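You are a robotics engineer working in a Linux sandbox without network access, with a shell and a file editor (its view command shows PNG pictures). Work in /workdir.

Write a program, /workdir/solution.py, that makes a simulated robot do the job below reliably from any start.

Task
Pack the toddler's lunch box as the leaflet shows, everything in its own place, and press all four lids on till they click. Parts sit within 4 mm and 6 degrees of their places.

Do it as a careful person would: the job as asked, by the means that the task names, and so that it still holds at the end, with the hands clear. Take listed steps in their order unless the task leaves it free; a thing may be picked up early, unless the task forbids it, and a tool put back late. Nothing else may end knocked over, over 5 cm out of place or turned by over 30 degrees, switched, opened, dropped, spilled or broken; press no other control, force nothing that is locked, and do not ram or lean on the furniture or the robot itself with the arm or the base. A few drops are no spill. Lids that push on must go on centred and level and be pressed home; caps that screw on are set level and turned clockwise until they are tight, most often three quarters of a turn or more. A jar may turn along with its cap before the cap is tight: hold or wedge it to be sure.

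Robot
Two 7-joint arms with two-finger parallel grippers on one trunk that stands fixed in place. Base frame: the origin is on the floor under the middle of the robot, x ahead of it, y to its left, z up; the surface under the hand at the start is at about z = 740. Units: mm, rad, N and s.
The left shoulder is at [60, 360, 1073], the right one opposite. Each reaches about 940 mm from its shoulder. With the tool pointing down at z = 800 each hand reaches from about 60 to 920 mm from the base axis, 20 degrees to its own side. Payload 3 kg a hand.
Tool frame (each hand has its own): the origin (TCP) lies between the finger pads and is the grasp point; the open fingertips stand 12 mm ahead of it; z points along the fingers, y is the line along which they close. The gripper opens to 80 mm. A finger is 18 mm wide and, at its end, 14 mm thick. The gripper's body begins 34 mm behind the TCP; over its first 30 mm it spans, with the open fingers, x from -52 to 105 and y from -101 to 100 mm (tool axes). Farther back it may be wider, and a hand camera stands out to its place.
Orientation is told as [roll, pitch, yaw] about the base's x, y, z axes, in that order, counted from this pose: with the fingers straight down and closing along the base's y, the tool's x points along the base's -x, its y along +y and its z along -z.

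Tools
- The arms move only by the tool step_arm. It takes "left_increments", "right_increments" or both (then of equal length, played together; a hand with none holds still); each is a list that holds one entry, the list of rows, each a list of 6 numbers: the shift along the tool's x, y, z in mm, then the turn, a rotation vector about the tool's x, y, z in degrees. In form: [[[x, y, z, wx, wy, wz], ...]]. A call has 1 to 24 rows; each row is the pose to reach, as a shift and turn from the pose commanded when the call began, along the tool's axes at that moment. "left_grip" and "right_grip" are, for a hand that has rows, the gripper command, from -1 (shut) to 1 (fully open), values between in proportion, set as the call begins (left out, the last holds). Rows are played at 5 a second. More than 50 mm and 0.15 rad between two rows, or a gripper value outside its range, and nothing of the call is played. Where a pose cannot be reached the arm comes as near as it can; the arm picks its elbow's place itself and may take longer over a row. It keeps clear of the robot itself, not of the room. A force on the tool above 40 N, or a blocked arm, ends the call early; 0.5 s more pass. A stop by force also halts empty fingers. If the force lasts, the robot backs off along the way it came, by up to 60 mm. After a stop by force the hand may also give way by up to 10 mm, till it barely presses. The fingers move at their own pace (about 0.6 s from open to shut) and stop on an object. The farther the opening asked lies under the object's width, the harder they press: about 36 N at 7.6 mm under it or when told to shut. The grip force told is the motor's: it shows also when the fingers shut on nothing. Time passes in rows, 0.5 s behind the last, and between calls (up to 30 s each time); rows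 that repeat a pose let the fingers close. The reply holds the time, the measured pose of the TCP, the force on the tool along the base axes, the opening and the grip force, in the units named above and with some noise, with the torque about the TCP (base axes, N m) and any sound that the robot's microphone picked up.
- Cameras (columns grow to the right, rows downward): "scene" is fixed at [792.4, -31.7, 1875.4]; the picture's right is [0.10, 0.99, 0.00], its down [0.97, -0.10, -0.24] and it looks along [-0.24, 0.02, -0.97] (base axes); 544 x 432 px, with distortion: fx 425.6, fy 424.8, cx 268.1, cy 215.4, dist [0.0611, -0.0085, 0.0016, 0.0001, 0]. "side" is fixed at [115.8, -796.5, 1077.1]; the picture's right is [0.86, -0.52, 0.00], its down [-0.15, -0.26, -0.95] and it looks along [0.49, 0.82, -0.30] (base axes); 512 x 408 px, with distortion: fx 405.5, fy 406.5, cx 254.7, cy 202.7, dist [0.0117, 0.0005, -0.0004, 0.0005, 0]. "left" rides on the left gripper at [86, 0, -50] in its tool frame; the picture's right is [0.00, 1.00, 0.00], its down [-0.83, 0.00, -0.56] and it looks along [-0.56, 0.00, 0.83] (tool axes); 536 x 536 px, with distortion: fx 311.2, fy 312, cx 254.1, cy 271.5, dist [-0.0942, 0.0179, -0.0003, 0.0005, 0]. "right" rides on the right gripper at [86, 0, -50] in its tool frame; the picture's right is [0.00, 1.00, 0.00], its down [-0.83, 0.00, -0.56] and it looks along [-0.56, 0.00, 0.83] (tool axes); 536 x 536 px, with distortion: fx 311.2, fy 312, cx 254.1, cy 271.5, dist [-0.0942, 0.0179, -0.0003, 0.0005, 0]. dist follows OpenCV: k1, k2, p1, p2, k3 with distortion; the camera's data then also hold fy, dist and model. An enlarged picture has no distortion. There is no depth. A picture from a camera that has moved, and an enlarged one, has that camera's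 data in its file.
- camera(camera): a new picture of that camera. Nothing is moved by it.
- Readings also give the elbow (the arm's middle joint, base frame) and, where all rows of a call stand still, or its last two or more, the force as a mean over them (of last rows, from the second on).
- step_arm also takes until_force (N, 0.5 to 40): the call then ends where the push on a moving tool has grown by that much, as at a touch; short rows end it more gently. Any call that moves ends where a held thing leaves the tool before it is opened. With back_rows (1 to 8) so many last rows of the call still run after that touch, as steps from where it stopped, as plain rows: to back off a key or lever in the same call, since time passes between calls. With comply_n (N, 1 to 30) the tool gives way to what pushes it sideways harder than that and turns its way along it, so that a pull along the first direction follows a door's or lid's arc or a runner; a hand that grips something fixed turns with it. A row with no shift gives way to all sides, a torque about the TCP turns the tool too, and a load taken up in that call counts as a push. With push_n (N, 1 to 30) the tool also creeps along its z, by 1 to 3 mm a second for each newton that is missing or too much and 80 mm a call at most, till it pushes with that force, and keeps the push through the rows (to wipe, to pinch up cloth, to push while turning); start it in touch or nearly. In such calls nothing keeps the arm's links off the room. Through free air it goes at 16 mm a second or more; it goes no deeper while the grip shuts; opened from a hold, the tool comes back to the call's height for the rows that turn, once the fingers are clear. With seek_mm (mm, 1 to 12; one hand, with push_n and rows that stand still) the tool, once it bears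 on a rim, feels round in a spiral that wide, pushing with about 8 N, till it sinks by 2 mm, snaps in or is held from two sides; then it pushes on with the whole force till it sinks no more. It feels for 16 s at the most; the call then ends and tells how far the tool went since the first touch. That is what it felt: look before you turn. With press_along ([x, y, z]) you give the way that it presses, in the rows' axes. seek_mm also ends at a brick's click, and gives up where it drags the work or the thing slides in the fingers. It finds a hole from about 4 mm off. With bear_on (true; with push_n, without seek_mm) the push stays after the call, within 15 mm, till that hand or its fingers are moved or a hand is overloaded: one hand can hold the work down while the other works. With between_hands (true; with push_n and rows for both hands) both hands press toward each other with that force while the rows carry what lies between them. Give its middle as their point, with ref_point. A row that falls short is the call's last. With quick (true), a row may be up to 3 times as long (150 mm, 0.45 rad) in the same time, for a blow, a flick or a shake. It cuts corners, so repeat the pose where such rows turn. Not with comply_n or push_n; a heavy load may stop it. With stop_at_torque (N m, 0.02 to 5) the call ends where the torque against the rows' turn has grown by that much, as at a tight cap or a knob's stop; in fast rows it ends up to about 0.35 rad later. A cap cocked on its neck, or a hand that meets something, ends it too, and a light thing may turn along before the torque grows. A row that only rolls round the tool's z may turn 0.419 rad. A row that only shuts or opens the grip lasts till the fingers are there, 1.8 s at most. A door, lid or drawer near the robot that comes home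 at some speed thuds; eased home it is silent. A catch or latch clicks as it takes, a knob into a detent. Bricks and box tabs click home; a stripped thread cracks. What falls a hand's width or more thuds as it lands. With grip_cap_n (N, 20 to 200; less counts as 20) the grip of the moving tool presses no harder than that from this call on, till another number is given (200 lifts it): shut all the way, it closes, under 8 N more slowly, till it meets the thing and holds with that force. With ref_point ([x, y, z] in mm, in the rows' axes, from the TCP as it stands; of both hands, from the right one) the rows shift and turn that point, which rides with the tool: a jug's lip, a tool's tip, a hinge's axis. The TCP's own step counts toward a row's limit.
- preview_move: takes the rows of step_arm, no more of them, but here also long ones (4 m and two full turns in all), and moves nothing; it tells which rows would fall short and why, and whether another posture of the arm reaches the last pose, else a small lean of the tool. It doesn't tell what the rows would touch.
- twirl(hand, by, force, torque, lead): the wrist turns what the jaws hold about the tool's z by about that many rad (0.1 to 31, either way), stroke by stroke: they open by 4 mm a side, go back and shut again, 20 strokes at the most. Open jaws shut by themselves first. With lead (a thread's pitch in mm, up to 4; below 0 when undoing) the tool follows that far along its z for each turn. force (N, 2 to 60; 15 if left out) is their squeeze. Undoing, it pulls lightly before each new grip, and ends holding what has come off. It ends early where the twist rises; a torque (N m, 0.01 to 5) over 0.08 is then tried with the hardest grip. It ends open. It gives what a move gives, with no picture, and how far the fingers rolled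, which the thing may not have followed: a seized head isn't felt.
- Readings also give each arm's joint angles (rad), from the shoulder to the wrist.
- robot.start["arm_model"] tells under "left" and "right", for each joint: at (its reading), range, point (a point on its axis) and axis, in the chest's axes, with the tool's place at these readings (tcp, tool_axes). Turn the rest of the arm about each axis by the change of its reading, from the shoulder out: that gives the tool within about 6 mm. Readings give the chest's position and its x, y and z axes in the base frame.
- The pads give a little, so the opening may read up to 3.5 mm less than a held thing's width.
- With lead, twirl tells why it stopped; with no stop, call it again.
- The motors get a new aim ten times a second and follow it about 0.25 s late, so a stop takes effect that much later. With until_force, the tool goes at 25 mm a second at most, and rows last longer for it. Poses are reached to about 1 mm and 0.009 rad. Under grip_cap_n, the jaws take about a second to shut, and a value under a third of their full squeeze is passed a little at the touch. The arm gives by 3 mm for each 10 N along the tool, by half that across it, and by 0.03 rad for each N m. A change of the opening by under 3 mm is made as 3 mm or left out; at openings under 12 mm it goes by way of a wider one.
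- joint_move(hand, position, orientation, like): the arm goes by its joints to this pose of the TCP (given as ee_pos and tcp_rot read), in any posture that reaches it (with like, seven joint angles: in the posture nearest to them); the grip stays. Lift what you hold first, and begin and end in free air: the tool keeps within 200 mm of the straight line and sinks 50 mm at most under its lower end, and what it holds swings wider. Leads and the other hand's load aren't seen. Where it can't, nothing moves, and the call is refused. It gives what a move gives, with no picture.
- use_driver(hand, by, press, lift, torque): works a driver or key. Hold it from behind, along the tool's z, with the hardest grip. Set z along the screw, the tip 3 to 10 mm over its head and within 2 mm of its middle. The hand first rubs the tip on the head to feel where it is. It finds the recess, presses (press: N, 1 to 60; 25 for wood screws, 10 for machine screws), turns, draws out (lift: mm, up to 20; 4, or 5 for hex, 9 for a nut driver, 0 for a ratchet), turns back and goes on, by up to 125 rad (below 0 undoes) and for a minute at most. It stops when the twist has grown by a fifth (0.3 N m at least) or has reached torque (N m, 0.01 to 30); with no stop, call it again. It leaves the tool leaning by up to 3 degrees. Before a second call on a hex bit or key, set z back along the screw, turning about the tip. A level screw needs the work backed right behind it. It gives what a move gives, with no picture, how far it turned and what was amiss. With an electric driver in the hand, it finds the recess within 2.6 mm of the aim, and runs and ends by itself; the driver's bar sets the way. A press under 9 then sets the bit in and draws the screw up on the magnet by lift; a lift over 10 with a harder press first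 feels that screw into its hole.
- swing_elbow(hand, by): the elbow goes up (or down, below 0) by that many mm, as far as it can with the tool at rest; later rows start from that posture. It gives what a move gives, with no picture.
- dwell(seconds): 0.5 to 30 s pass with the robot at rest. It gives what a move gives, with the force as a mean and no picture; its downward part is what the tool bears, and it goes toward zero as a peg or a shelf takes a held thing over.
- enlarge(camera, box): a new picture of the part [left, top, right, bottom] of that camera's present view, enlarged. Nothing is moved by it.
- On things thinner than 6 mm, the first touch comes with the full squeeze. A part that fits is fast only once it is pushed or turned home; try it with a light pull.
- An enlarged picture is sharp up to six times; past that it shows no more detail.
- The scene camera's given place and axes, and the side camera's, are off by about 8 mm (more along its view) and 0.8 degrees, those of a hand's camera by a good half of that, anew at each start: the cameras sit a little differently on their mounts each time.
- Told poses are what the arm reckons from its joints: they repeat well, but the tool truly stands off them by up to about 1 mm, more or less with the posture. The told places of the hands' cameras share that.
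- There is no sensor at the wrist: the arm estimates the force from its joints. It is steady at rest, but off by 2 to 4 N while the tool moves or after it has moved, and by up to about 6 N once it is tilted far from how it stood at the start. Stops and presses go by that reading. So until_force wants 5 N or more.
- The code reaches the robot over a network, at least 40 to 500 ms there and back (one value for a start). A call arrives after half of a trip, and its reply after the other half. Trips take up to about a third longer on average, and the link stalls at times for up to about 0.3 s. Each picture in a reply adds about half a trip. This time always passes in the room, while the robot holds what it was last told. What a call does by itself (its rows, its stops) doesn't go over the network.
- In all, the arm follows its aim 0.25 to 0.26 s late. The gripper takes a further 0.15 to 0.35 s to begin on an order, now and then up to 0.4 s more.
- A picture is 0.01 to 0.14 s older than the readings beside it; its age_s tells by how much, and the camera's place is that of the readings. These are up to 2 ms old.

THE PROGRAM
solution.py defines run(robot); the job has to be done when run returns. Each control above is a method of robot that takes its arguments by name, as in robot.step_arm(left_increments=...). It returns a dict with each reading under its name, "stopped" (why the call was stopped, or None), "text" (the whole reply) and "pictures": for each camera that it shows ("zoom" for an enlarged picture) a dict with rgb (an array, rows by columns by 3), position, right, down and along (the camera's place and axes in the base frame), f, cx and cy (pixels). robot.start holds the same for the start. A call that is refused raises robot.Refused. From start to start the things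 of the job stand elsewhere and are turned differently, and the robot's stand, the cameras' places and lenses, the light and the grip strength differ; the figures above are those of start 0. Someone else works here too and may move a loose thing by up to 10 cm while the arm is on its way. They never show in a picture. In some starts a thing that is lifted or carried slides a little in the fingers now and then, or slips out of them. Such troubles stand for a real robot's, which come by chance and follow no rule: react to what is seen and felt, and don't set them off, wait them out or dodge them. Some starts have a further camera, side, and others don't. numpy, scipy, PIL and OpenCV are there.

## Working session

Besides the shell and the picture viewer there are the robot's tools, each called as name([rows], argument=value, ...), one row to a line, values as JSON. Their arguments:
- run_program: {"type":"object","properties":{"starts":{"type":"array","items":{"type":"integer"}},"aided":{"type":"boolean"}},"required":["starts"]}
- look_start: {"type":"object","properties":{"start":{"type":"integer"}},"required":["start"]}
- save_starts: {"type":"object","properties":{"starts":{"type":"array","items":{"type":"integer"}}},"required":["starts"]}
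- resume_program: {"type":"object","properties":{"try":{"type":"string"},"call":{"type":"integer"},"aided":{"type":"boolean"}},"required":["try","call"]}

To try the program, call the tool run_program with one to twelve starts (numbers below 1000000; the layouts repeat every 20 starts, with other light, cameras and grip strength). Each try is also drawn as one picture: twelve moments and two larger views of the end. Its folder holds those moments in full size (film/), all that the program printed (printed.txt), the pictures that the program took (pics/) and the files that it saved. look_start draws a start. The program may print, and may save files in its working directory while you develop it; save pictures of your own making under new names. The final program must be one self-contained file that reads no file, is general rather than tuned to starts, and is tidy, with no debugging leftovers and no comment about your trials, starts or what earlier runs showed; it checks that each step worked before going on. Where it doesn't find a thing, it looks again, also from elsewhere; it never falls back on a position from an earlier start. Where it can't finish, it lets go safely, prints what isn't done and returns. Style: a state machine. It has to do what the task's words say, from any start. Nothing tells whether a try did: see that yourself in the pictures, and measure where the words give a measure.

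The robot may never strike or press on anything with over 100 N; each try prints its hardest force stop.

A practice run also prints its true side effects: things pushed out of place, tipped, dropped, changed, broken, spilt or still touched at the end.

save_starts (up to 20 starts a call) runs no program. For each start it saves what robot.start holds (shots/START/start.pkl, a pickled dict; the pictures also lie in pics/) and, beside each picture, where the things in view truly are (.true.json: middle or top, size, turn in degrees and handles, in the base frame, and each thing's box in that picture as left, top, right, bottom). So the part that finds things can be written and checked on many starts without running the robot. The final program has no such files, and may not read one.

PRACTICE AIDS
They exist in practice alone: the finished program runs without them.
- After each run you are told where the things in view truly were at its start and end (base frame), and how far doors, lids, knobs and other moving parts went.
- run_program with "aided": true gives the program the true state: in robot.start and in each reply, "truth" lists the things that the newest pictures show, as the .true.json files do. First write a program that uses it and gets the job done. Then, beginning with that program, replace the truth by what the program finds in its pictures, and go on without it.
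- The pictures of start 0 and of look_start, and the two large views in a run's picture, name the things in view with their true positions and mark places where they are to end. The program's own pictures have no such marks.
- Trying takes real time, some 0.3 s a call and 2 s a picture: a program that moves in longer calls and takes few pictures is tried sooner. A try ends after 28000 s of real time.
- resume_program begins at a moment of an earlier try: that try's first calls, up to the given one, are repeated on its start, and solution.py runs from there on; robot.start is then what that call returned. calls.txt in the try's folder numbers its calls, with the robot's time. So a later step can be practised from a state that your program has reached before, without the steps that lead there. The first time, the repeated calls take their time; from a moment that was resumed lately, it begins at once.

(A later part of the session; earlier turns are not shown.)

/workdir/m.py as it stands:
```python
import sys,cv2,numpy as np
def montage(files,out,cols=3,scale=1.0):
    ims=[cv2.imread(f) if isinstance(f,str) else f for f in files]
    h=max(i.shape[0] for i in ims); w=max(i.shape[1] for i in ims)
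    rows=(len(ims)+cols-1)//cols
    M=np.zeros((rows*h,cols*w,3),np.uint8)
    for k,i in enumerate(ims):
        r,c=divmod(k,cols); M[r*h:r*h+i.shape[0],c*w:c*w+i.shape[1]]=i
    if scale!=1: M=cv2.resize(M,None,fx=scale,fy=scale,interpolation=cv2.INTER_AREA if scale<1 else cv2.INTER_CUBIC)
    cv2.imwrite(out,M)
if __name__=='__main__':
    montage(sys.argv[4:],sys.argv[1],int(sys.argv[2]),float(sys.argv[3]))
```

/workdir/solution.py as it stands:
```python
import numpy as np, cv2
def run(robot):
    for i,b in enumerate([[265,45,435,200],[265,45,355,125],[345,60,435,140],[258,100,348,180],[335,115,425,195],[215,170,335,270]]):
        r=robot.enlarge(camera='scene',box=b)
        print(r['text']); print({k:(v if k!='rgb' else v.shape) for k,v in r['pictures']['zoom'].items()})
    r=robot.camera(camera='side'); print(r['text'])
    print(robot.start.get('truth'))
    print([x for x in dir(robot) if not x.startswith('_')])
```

View /workdir/a.png

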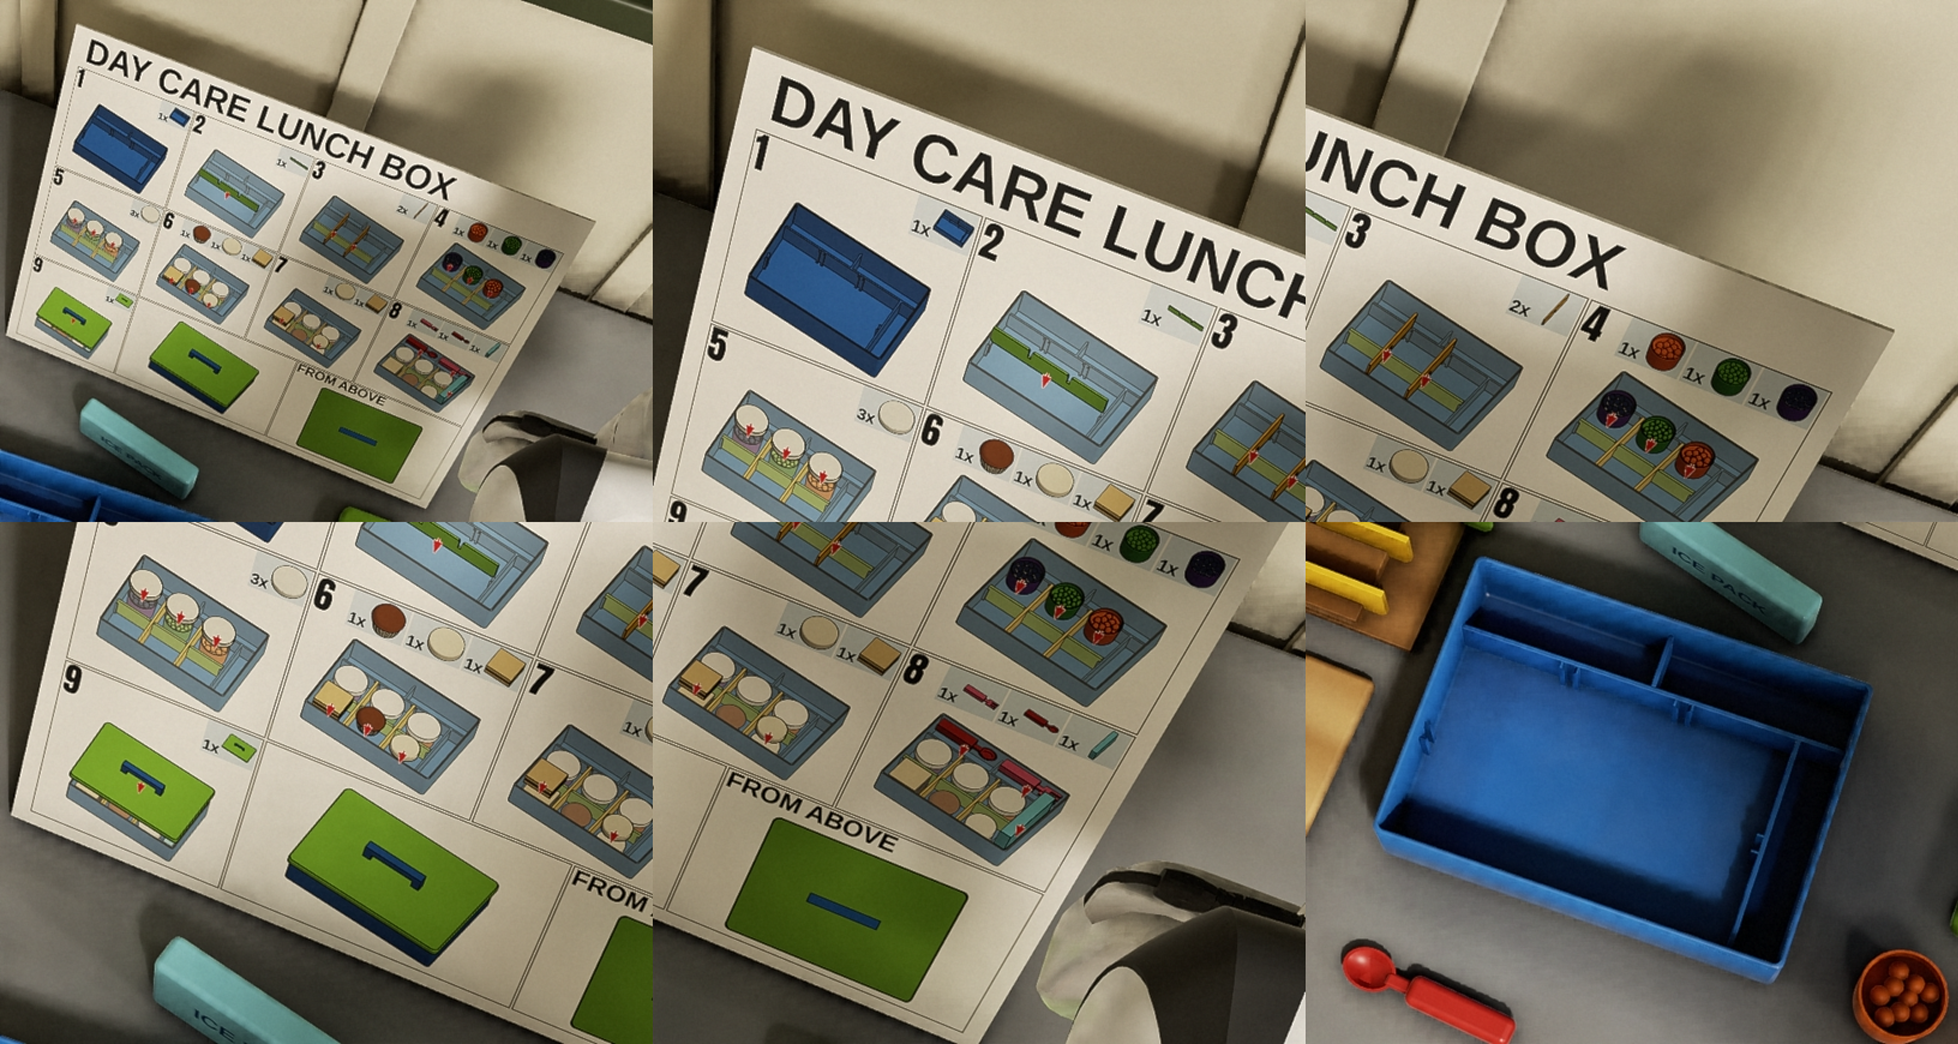

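```bash
cd /workdir; cat > geo.py <<'E'
import numpy as np, cv2, json
from scipy.spatial.transform import Rotation as Rot
R0=np.diag([-1.,1.,-1.])
class Cam:
    def __init__(s,d,rgb=None):
        s.p=np.array(d['position'],float); s.R=np.array([d['right'],d['down'],d['along']],float)
        s.K=np.array([[d['f'],0,d['cx']],[0,d.get('fy',d['f']),d['cy']],[0,0,1.]]); s.d=np.array(d.get('dist',np.zeros(5)),float)
        s.rgb=d.get('rgb',rgb)
    def proj(s,P):
        P=np.atleast_2d(np.array(P,float)); q=(P-s.p)@s.R.T
        return cv2.projectPoints(q.reshape(-1,1,3),np.zeros(3),np.zeros(3),s.K,s.d)[0].reshape(-1,2)
    def ray(s,uv):
        uv=np.array(uv,float).reshape(-1,1,2); n=cv2.undistortPoints(uv,s.K,s.d).reshape(-1,2)
        r=np.c_[n,np.ones(len(n))]@s.R; return r/np.linalg.norm(r,axis=1)[:,None]
    def onz(s,uv,z):
        r=s.ray(uv); return s.p+r*((z-s.p[2])/r[:,2])[:,None]
def load(path):
    path=path.replace('.png','')
    return Cam(json.load(open(path+'.json')),cv2.imread(path+'.png')[:,:,::-1].copy())
def tri(cams,uvs):
    A=np.zeros((3,3));b=np.zeros(3)
    for c,u in zip(cams,uvs):
        r=c.ray(u)[0]; M=np.eye(3)-np.outer(r,r); A+=M; b+=M@c.p
    return np.linalg.solve(A,b)
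E
python3 -c "
from geo import *
c=load('runs/003_start8/pics/001_zoom'); s=load('runs/003_start8/pics/007_side')
print(c.onz(np.array([[7,335],[428,507]])/1.2,740))
print(tri([c,s],[np.array([595,222])/1.2,np.array([1465-816,993-804])/1.5]))
for z in (950,1000): print(c.onz(np.array([[77,26],[595,222]])/1.2,z))
"
cat > devlib.py <<'E'
import numpy as np, cv2, json
from scipy.spatial.transform import Rotation as Rot
R0=np.diag([-1.,1.,-1.])
def ori(yaw=0,pitch=0,roll=0):
    return Rot.from_euler('xyz',[roll,pitch,yaw],degrees=True).as_matrix()@R0
class D:
    def __init__(s,robot):
        s.r=robot; s.last=dict(robot.start)
    def up(s,r):
        s.last.update({k:v for k,v in r.items()}); return r
    def pose(s,h):
        return np.array(s.last[h+'_ee_pos'],float),Rot.from_euler('xyz',s.last[h+'_tcp_rot']).as_matrix()@R0
    def go(s,h,p=None,R=None,grip=None,step=40,hold=1,**kw):
        for it in range(5):
            p0,Ra=s.pose(h)
            p1=p0 if p is None else np.array(p,float); R1=Ra if R is None else R
            d=Ra.T@(p1-p0); w=Rot.from_matrix(Ra.T@R1).as_rotvec()
            n=max(1,int(np.ceil(max(np.linalg.norm(d)/step,np.linalg.norm(w)/0.14))))
            rows=[list(map(float,np.r_[d*k/n,np.degrees(w)*k/n])) for k in range(1,n+1)]
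            more=len(rows)+hold>24
            rows=(rows+[rows[-1]]*hold)[:24]
            a={h+'_increments':[rows]}; a.update(kw)
            if grip is not None: a[h+'_grip']=float(np.clip(grip/40-1,-1,1))
            r=s.up(s.r.step_arm(**a))
            if r['stopped'] or not more: break
        print(h,'go',np.round(p1,1),'->',r[h+'_ee_pos'],r[h+'_tcp_rot'],'F',r[h+'_ft_force'],'w',r[h+'_grip_width'],r[h+'_grip_force'],'t',r['clock'],r['stopped'],[l for l in r['text'].split('\n') if not l.startswith(('left_','right_','chest','clock'))])
        return r
    def truth(s,name):
        return [t for t in s.last['truth'] if t['name']==name]
    def zoom_at(s,cam,P,half):
        pic=s.r.camera(camera=cam)['pictures'][cam]
        return pic
E
cat devlib.py > solution.py; cat >> solution.py <<'E'
def run(robot):
    d=D(robot)
    b=np.array(d.truth('lunch box')[0]['centre'])
    d.go('left',[450,420,1100])
    r=d.go('right',[b[0]+20,b[1]-80,1080],ori(0,-25))
    print(r['text'],list(r['pictures']))
    robot.camera(camera='right')
    robot.enlarge(camera='right',box=[110,110,410,410])
E
```

```text
[[ 726.08522602  229.23378409  740.        ]
 [ 717.24335515 -195.84548445  740.        ]]
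[ 867.32248508 -198.28558551 1009.06919   ]
[[ 915.48998885  239.66013352  950.        ]
 [ 905.89909613 -209.010711    950.        ]]
[[ 878.31449797  225.36387942 1000.        ]
 [ 869.25928959 -198.24715475 1000.        ]]
```

run_program(starts=[0], aided=true)

```text
start 0: the program ran to its end; ended at 5 s after 4 calls; force stops 0; side effects: none; picture: runs/004_start0/film.png
truly, at the start (base frame, mm): lunch box middle [645.0, 50.0, 768.0], turned -90.0 degrees; long divider middle [792.0, 333.0, 764.0], turned -90.0 degrees; short divider middle [720.0, 332.0, 764.0], turned -90.0 degrees; short divider middle [756.0, 332.0, 764.0], turned -90.0 degrees; purple snack pot middle [623.0, -435.0, 759.0], turned -27.0 degrees; green snack pot middle [502.0, -125.0, 759.0], turned -134.0 degrees; orange snack pot middle [596.0, -131.0, 759.0], turned 84.0 degrees; sandwich square middle [634.0, 326.0, 761.0], turned 79.0 degrees; rice cake middle [474.0, 323.0, 748.0], turned 4.0 degrees; sandwich square middle [820.0, 151.0, 751.0], turned -89.0 degrees; rice cake middle [937.0, 374.0, 748.0], turned -171.0 degrees; mini muffin middle [636.0, 508.0, 765.0], turned 100.0 degrees; ice pack middle [828.0, 42.0, 763.0], turned 57.0 degrees; chunky spoon middle [485.0, 190.0, 748.0], turned -11.0 degrees; chunky fork middle [498.0, 59.0, 748.0], turned 54.0 degrees; snack pot lid middle [518.0, -432.0, 745.0], turned -78.0 degrees
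truly, at the end (base frame, mm): lunch box middle [645.0, 50.0, 768.0], turned -90.0 degrees; long divider middle [792.0, 333.0, 764.0], turned -90.0 degrees; short divider middle [720.0, 332.0, 764.0], turned -90.0 degrees; short divider middle [756.0, 332.0, 764.0], turned -90.0 degrees; purple snack pot middle [623.0, -435.0, 759.0], turned -27.0 degrees; green snack pot middle [502.0, -125.0, 759.0], turned -134.0 degrees; orange snack pot middle [596.0, -131.0, 759.0], turned 84.0 degrees; sandwich square middle [634.0, 326.0, 761.0], turned 79.0 degrees; rice cake middle [474.0, 323.0, 748.0], turned 4.0 degrees; sandwich square middle [820.0, 151.0, 751.0], turned -89.0 degrees; rice cake middle [937.0, 374.0, 748.0], turned -171.0 degrees; mini muffin middle [636.0, 508.0, 765.0], turned 100.0 degrees; ice pack middle [828.0, 42.0, 763.0], turned 57.0 degrees; chunky spoon middle [485.0, 190.0, 748.0], turned -11.0 degrees; chunky fork middle [498.0, 59.0, 748.0], turned 54.0 degrees; snack pot lid middle [518.0, -432.0, 745.0], turned -78.0 degrees
left go [ 450.  420. 1100.] -> [449.6, 420.0, 1099.8] [-0.002, 0.0, 0.0] F [1.3, 0.4, -2.1] w 80.0 0.1 t 2.2 None ["left joints allow a turn about the tool's z of: [4.538, -3.142]"]
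right go [ 665.  -30. 1080.] -> [665.2, -30.5, 1079.8] [0.0, -0.431, -0.003] F [-1.5, 0.3, -1.5] w 80.0 0.1 t 4.9 None ["right joints allow a turn about the tool's z of: [1.222, -4.712]"]
clock: 4.9
left_ee_pos: [449.3, 419.5, 1100.0]
left_tcp_rot: [0.0, 0.0, 0.002]
left_ft_force: [0.7, 0.1, -1.3]
left_moment: [0.06, 0.22, 0.02]
left_grip_width: 80.0
left_grip_force: 0.1
left_joint angles: [0.054, -0.504, -0.183, 2.491, -0.098, 1.15, -0.066]
left_elbow: [-21.0, 378.9, 1389.1]
right_ee_pos: [665.2, -30.5, 1079.8]
right_tcp_rot: [0.0, -0.431, -0.003]
right_ft_force: [-1.5, 0.3, -1.5]
right_moment: [-0.14, -0.24, 0.17]
right_grip_width: 80.0
right_grip_force: 0.1
right_joint angles: [0.271, 0.262, 0.283, 1.827, -0.438, 0.73, 0.813]
right_elbow: [207.2, -295.0, 1357.9]
right joints allow a turn about the tool's z of: [1.222, -4.712]
chest position: [-0.1, 0.1, 1073.2]
chest axes: [[1.0, 0.0001, 0.0], [-0.0001, 1.0, 0.0], [0.0, 0.0, 1.0]] []
```

```bash
cd /workdir; ls runs/004_start0/pics;  python3 m.py a.png 2 1.2 runs/004_start0/pics/00[1-9]*.png
```

```text
000_left.json
000_left.png
000_right.json
000_right.png
000_scene.json
000_scene.png
000_side.json
000_side.png
003_right.json
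003_right.png
004_zoom.json
004_zoom.png
```

View /workdir/a.png

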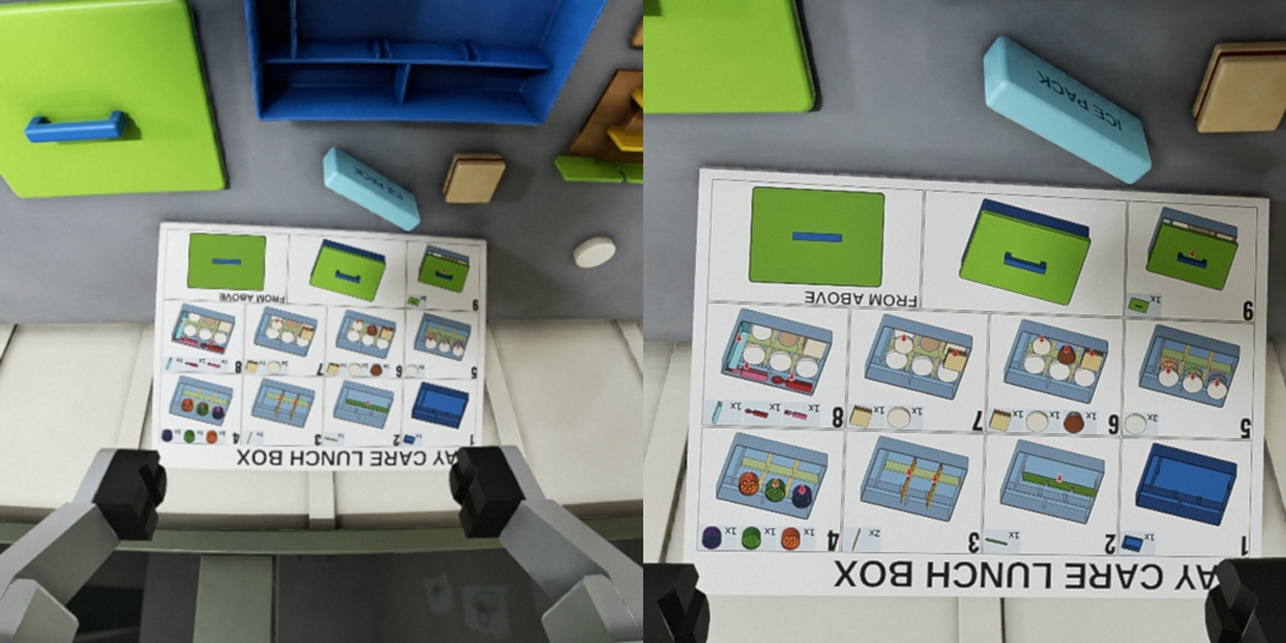

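```bash
cd /workdir; cat > leaf.py <<'E'
from geo import *; from m import montage
im=cv2.imread('runs/004_start0/pics/004_zoom.png')
src=(np.array([[1263,598],[682,590],[699,168],[1269,198]],float)-[643,0])/1.2
H=cv2.getPerspectiveTransform(src.astype('f4'),np.array([[0,0],[600,0],[600,440],[0,440]],'f4'))
ref=cv2.warpPerspective(im,H,(600,440)); cv2.imwrite('leafref.png',ref)
sift=cv2.SIFT_create(); 
kr,dr=sift.detectAndCompute(ref,None)
outs=[]
for s in range(20):
    best=None
    for c in ['scene','side','left','right']:
        im=cv2.resize(cv2.imread(f'shots/{s}/pics/000_{c}.png'),None,fx=3,fy=3,interpolation=cv2.INTER_CUBIC)
        k,d=sift.detectAndCompute(im,None)
        m=[a for a,b in cv2.BFMatcher().knnMatch(dr,d,k=2) if a.distance<.85*b.distance]
        if len(m)<8: continue
        H,inl=cv2.findHomography(np.float32([k[a.trainIdx].pt for a in m]),np.float32([kr[a.queryIdx].pt for a in m]),cv2.RANSAC,4)
        if H is None: continue
        sc=inl.sum()*(2 if c=='scene' else 1)
        if best is None or sc>best[0]: best=(sc,cv2.warpPerspective(im,H,(600,440)),c)
    o=best[1][50:320].copy(); cv2.putText(o,f'{s} {best[2]}',(5,25),0,.8,(0,0,255),2); outs.append(o)
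montage(outs,'a.png',4,0.8)
E
python3 leaf.py
```

```text
(no output)
```

View /workdir/a.png

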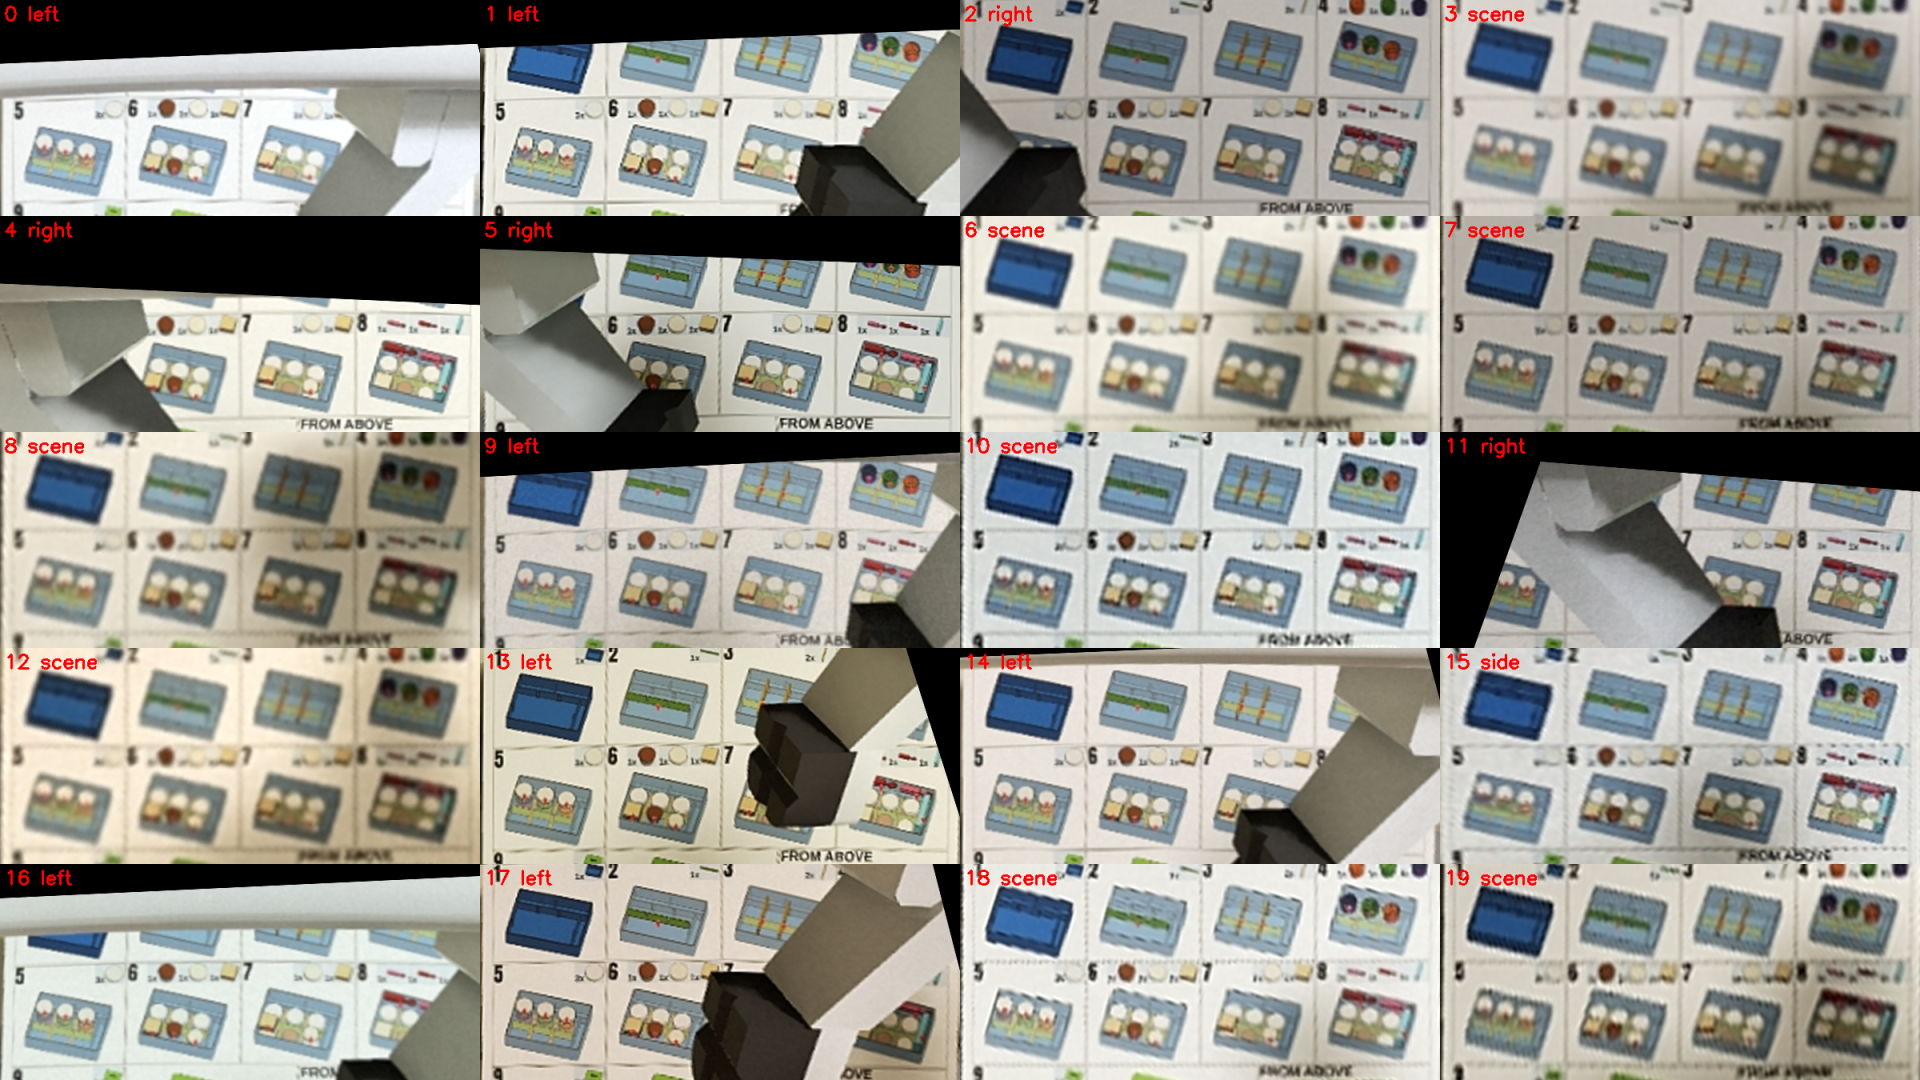

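```bash
cd /workdir; cat >> devlib.py <<'E'
def project(pic,P):
    q=np.array([pic['right'],pic['down'],pic['along']])@(np.array(P,float)-pic['position'])
    K=np.array([[pic['f'],0,pic['cx']],[0,pic.get('fy',pic['f']),pic['cy']],[0,0,1.]])
    return cv2.projectPoints(q.reshape(1,1,3),np.zeros(3),np.zeros(3),K,np.array(pic.get('dist',np.zeros(5)),float))[0].ravel(),q[2]
def campic(d,h):
    s=d.r.start; pic=dict(s['pictures'][h]); p0=np.array(s[h+'_ee_pos']); Ra=Rot.from_euler('xyz',s[h+'_tcp_rot']).as_matrix()@R0
    p,R=d.pose(h); T=R@Ra.T
    pic['position']=p+T@(pic['position']-p0)
    for k in ('right','down','along'): pic[k]=T@pic[k]
    return pic
def zoom(d,h,P,half):
    pic=campic(d,h) if h in('left','right') else d.r.start['pictures'][h]
    u,z=project(pic,P); r=half*pic['f']/z
    H,W=pic['rgb'].shape[:2]
    box=[int(max(0,u[0]-r)),int(max(0,u[1]-r)),int(min(W,u[0]+r)),int(min(H,u[1]+r))]
    return d.r.enlarge(camera=h,box=box)['pictures']['zoom']
def look(d,h,P,dist,yaw=0,pitch=0,grip=None,off=0):
    R=ori(yaw,pitch); a=np.radians(34+off)
    along=R@np.array([-np.sin(a),0,np.cos(a)])
    return d.go(h,np.array(P)-along*dist-R@np.array([86,0,-50]),R,grip=grip)
E
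cat devlib.py > solution.py; cat >> solution.py <<'E'
def run(robot):
    d=D(robot)
    b=np.array(d.truth('lunch box')[0]['centre'])
    d.go('left',[450,420,1100])
    r=d.go('right',[b[0]+20,b[1]-80,1080],ori(0,-25))
    for c in [(302,335),(168,335),(170,278),(237,278),(302,278),(237,335)]:
        robot.enlarge(camera='right',box=[c[0]-42,c[1]-42,c[0]+42,c[1]+42])
    look(d,'right',b,300,0,34,off=10)
    zoom(d,'right',b,140)
    for dx,dy in [(-35,-65),(-35,65),(45,-55),(45,55)]: zoom(d,'right',b+[dx,dy,0],70)
    look(d,'right',b,300,0,0,off=10)
    zoom(d,'right',b,140)
    look(d,'right',b,300,-90,0,off=10)
    zoom(d,'right',b,140)
    look(d,'right',b,300,90,0,off=10)
    zoom(d,'right',b,140)
    d.go('right',[450,-420,1100],ori())
    c=np.array([756,332,764])
    look(d,'left',c,260,0,-10,off=10); zoom(d,'left',c,110)
    look(d,'left',c,260,0,34,off=10); zoom(d,'left',c,110)
    look(d,'left',c,260,90,0,off=10); zoom(d,'left',c,90)
    d.go('left',[560,332,900],ori()); 
    look(d,'left',c,260,0,-30,off=5); zoom(d,'left',c,110)
E
```

```text
(no output)
```

run_program(starts=[0], aided=true)

```text
start 0: the program ran to its end; ended at 35 s after 30 calls; force stops 0; side effects: none; picture: runs/005_start0/film.png
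truly, at the start (base frame, mm): lunch box middle [645.0, 50.0, 768.0], turned -90.0 degrees; long divider middle [792.0, 333.0, 764.0], turned -90.0 degrees; short divider middle [720.0, 332.0, 764.0], turned -90.0 degrees; short divider middle [756.0, 332.0, 764.0], turned -90.0 degrees; purple snack pot middle [623.0, -435.0, 759.0], turned -27.0 degrees; green snack pot middle [502.0, -125.0, 759.0], turned -134.0 degrees; orange snack pot middle [596.0, -131.0, 759.0], turned 84.0 degrees; sandwich square middle [634.0, 326.0, 761.0], turned 79.0 degrees; rice cake middle [474.0, 323.0, 748.0], turned 4.0 degrees; sandwich square middle [820.0, 151.0, 751.0], turned -89.0 degrees; rice cake middle [937.0, 374.0, 748.0], turned -171.0 degrees; mini muffin middle [636.0, 508.0, 765.0], turned 100.0 degrees; ice pack middle [828.0, 42.0, 763.0], turned 57.0 degrees; chunky spoon middle [485.0, 190.0, 748.0], turned -11.0 degrees; chunky fork middle [498.0, 59.0, 748.0], turned 54.0 degrees; snack pot lid middle [518.0, -432.0, 745.0], turned -78.0 degrees
truly, at the end (base frame, mm): lunch box middle [645.0, 50.0, 768.0], turned -90.0 degrees; long divider middle [792.0, 333.0, 764.0], turned -90.0 degrees; short divider middle [720.0, 332.0, 764.0], turned -90.0 degrees; short divider middle [756.0, 332.0, 764.0], turned -90.0 degrees; purple snack pot middle [623.0, -435.0, 759.0], turned -27.0 degrees; green snack pot middle [502.0, -125.0, 759.0], turned -134.0 degrees; orange snack pot middle [596.0, -131.0, 759.0], turned 84.0 degrees; sandwich square middle [634.0, 326.0, 761.0], turned 79.0 degrees; rice cake middle [474.0, 323.0, 748.0], turned 4.0 degrees; sandwich square middle [820.0, 151.0, 751.0], turned -89.0 degrees; rice cake middle [937.0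, 374.0, 748.0], turned -171.0 degrees; mini muffin middle [636.0, 508.0, 765.0], turned 100.0 degrees; ice pack middle [828.0, 42.0, 763.0], turned 57.0 degrees; chunky spoon middle [485.0, 190.0, 748.0], turned -11.0 degrees; chunky fork middle [498.0, 59.0, 748.0], turned 54.0 degrees; snack pot lid middle [518.0, -432.0, 745.0], turned -78.0 degrees
left go [ 450.  420. 1100.] -> [449.4, 419.7, 1100.0] [-0.002, 0.0, 0.0] F [0.0, -2.1, -2.1] w 80.0 0.1 t 2.2 None ["left joints allow a turn about the tool's z of: [4.538, -3.142]"]
right go [ 665.  -30. 1080.] -> [664.3, -30.1, 1079.4] [0.0, -0.433, 0.004] F [-1.7, -0.2, -1.4] w 80.0 0.0 t 4.9 None ["right joints allow a turn about the tool's z of: [1.222, -4.712]"]
right go [636.2  50.  973.9] -> [639.9, 43.0, 983.5] [0.003, 0.494, -0.002] F [0.6, 1.0, -0.1] w 80.0 0.2 t 7.7 None ['right hand out of reach, approached as far as the arm can: row 8 (row 8: the arm is stretched; short by 13.0 mm and 0.105 rad)', "right joints allow a turn about the tool's z of: [1.396, -4.363]"]
right go [522.6  50.  933.8] -> [522.0, 49.5, 934.8] [-0.003, 0.0, -0.004] F [-0.7, 1.2, 0.6] w 80.0 0.1 t 10.3 None ["right joints allow a turn about the tool's z of: [1.222, -4.887]"]
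right go [645.  172.4 933.8] -> [644.8, 173.5, 933.2] [0.0, -0.002, -1.566] F [0.6, 0.5, -0.8] w 80.0 0.1 t 13.7 None ["right joints allow a turn about the tool's z of: [0.0, -5.934]"]
right go [645.  -72.4 933.8] -> [644.8, -73.2, 933.4] [0.0, -0.003, 1.571] F [-0.3, 2.2, 0.0] w 80.0 0.1 t 19.2 None ["right joints allow a turn about the tool's z of: [3.665, -2.443]"]
right go [ 450. -420. 1100.] -> [449.5, -419.8, 1099.7] [0.002, 0.001, 0.002] F [0.9, 0.4, -1.0] w 80.0 0.0 t 22.4 None ["right joints allow a turn about the tool's z of: [2.094, -4.538]"]
left go [639.  332.  882.5] -> [639.5, 332.6, 882.4] [0.003, -0.171, 0.003] F [1.1, -0.9, -1.1] w 80.0 0.0 t 24.8 None ["left joints allow a turn about the tool's z of: [4.363, -2.793]"]
left go [754.2 332.  930.5] -> [746.0, 331.9, 927.9] [-0.003, 0.531, -0.007] F [1.6, -1.7, 2.0] w 80.0 0.0 t 26.9 None ['left hand out of reach, approached as far as the arm can: row 6 (row 6: the arm is stretched; short by 9.0 mm and 0.052 rad)', "left joints allow a turn about the tool's z of: [3.665, -2.094]"]
left go [756.  237.4 901. ] -> [754.9, 236.8, 900.4] [-0.002, 0.0, 1.574] F [0.7, 1.0, -1.1] w 80.0 0.0 t 30.2 None ["left joints allow a turn about the tool's z of: [5.76, -0.698]"]
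left go [560. 332. 900.] -> [560.5, 332.2, 901.2] [-0.002, 0.007, -0.004] F [3.0, -1.1, -2.3] w 80.0 0.0 t 33.4 None ["left joints allow a turn about the tool's z of: [3.665, -2.094]"]
left go [612.7 332.  856.9] -> [612.9, 332.9, 857.0] [0.002, -0.525, 0.003] F [-0.7, -1.5, -1.7] w 80.0 0.1 t 35.0 None ["left joints allow a turn about the tool's z of: [5.236, -3.491]"]
```

```bash
cd /workdir; ls runs/005_start0/pics/*zoom.png | xargs -n1 basename | tr '\n' ' '; python3 -c "
from m import *; import glob
f=sorted(glob.glob('runs/005_start0/pics/*zoom.png'))
montage([cv2.imread(x)[::-1,::-1] for x in f[:6]],'a.png',3,1.15)
montage(f[6:14],'b.png',4,0.93)
montage(f[14:],'c.png',2,1.3)
"
```

```text
003_zoom.png 004_zoom.png 006_zoom.png 007_zoom.png 008_zoom.png 009_zoom.png 011_zoom.png 012_zoom.png 013_zoom.png 014_zoom.png 015_zoom.png 018_zoom.png 020_zoom.png 023_zoom.png 027_zoom.png 029_zoom.png 032_zoom.png 035_zoom.png 
```

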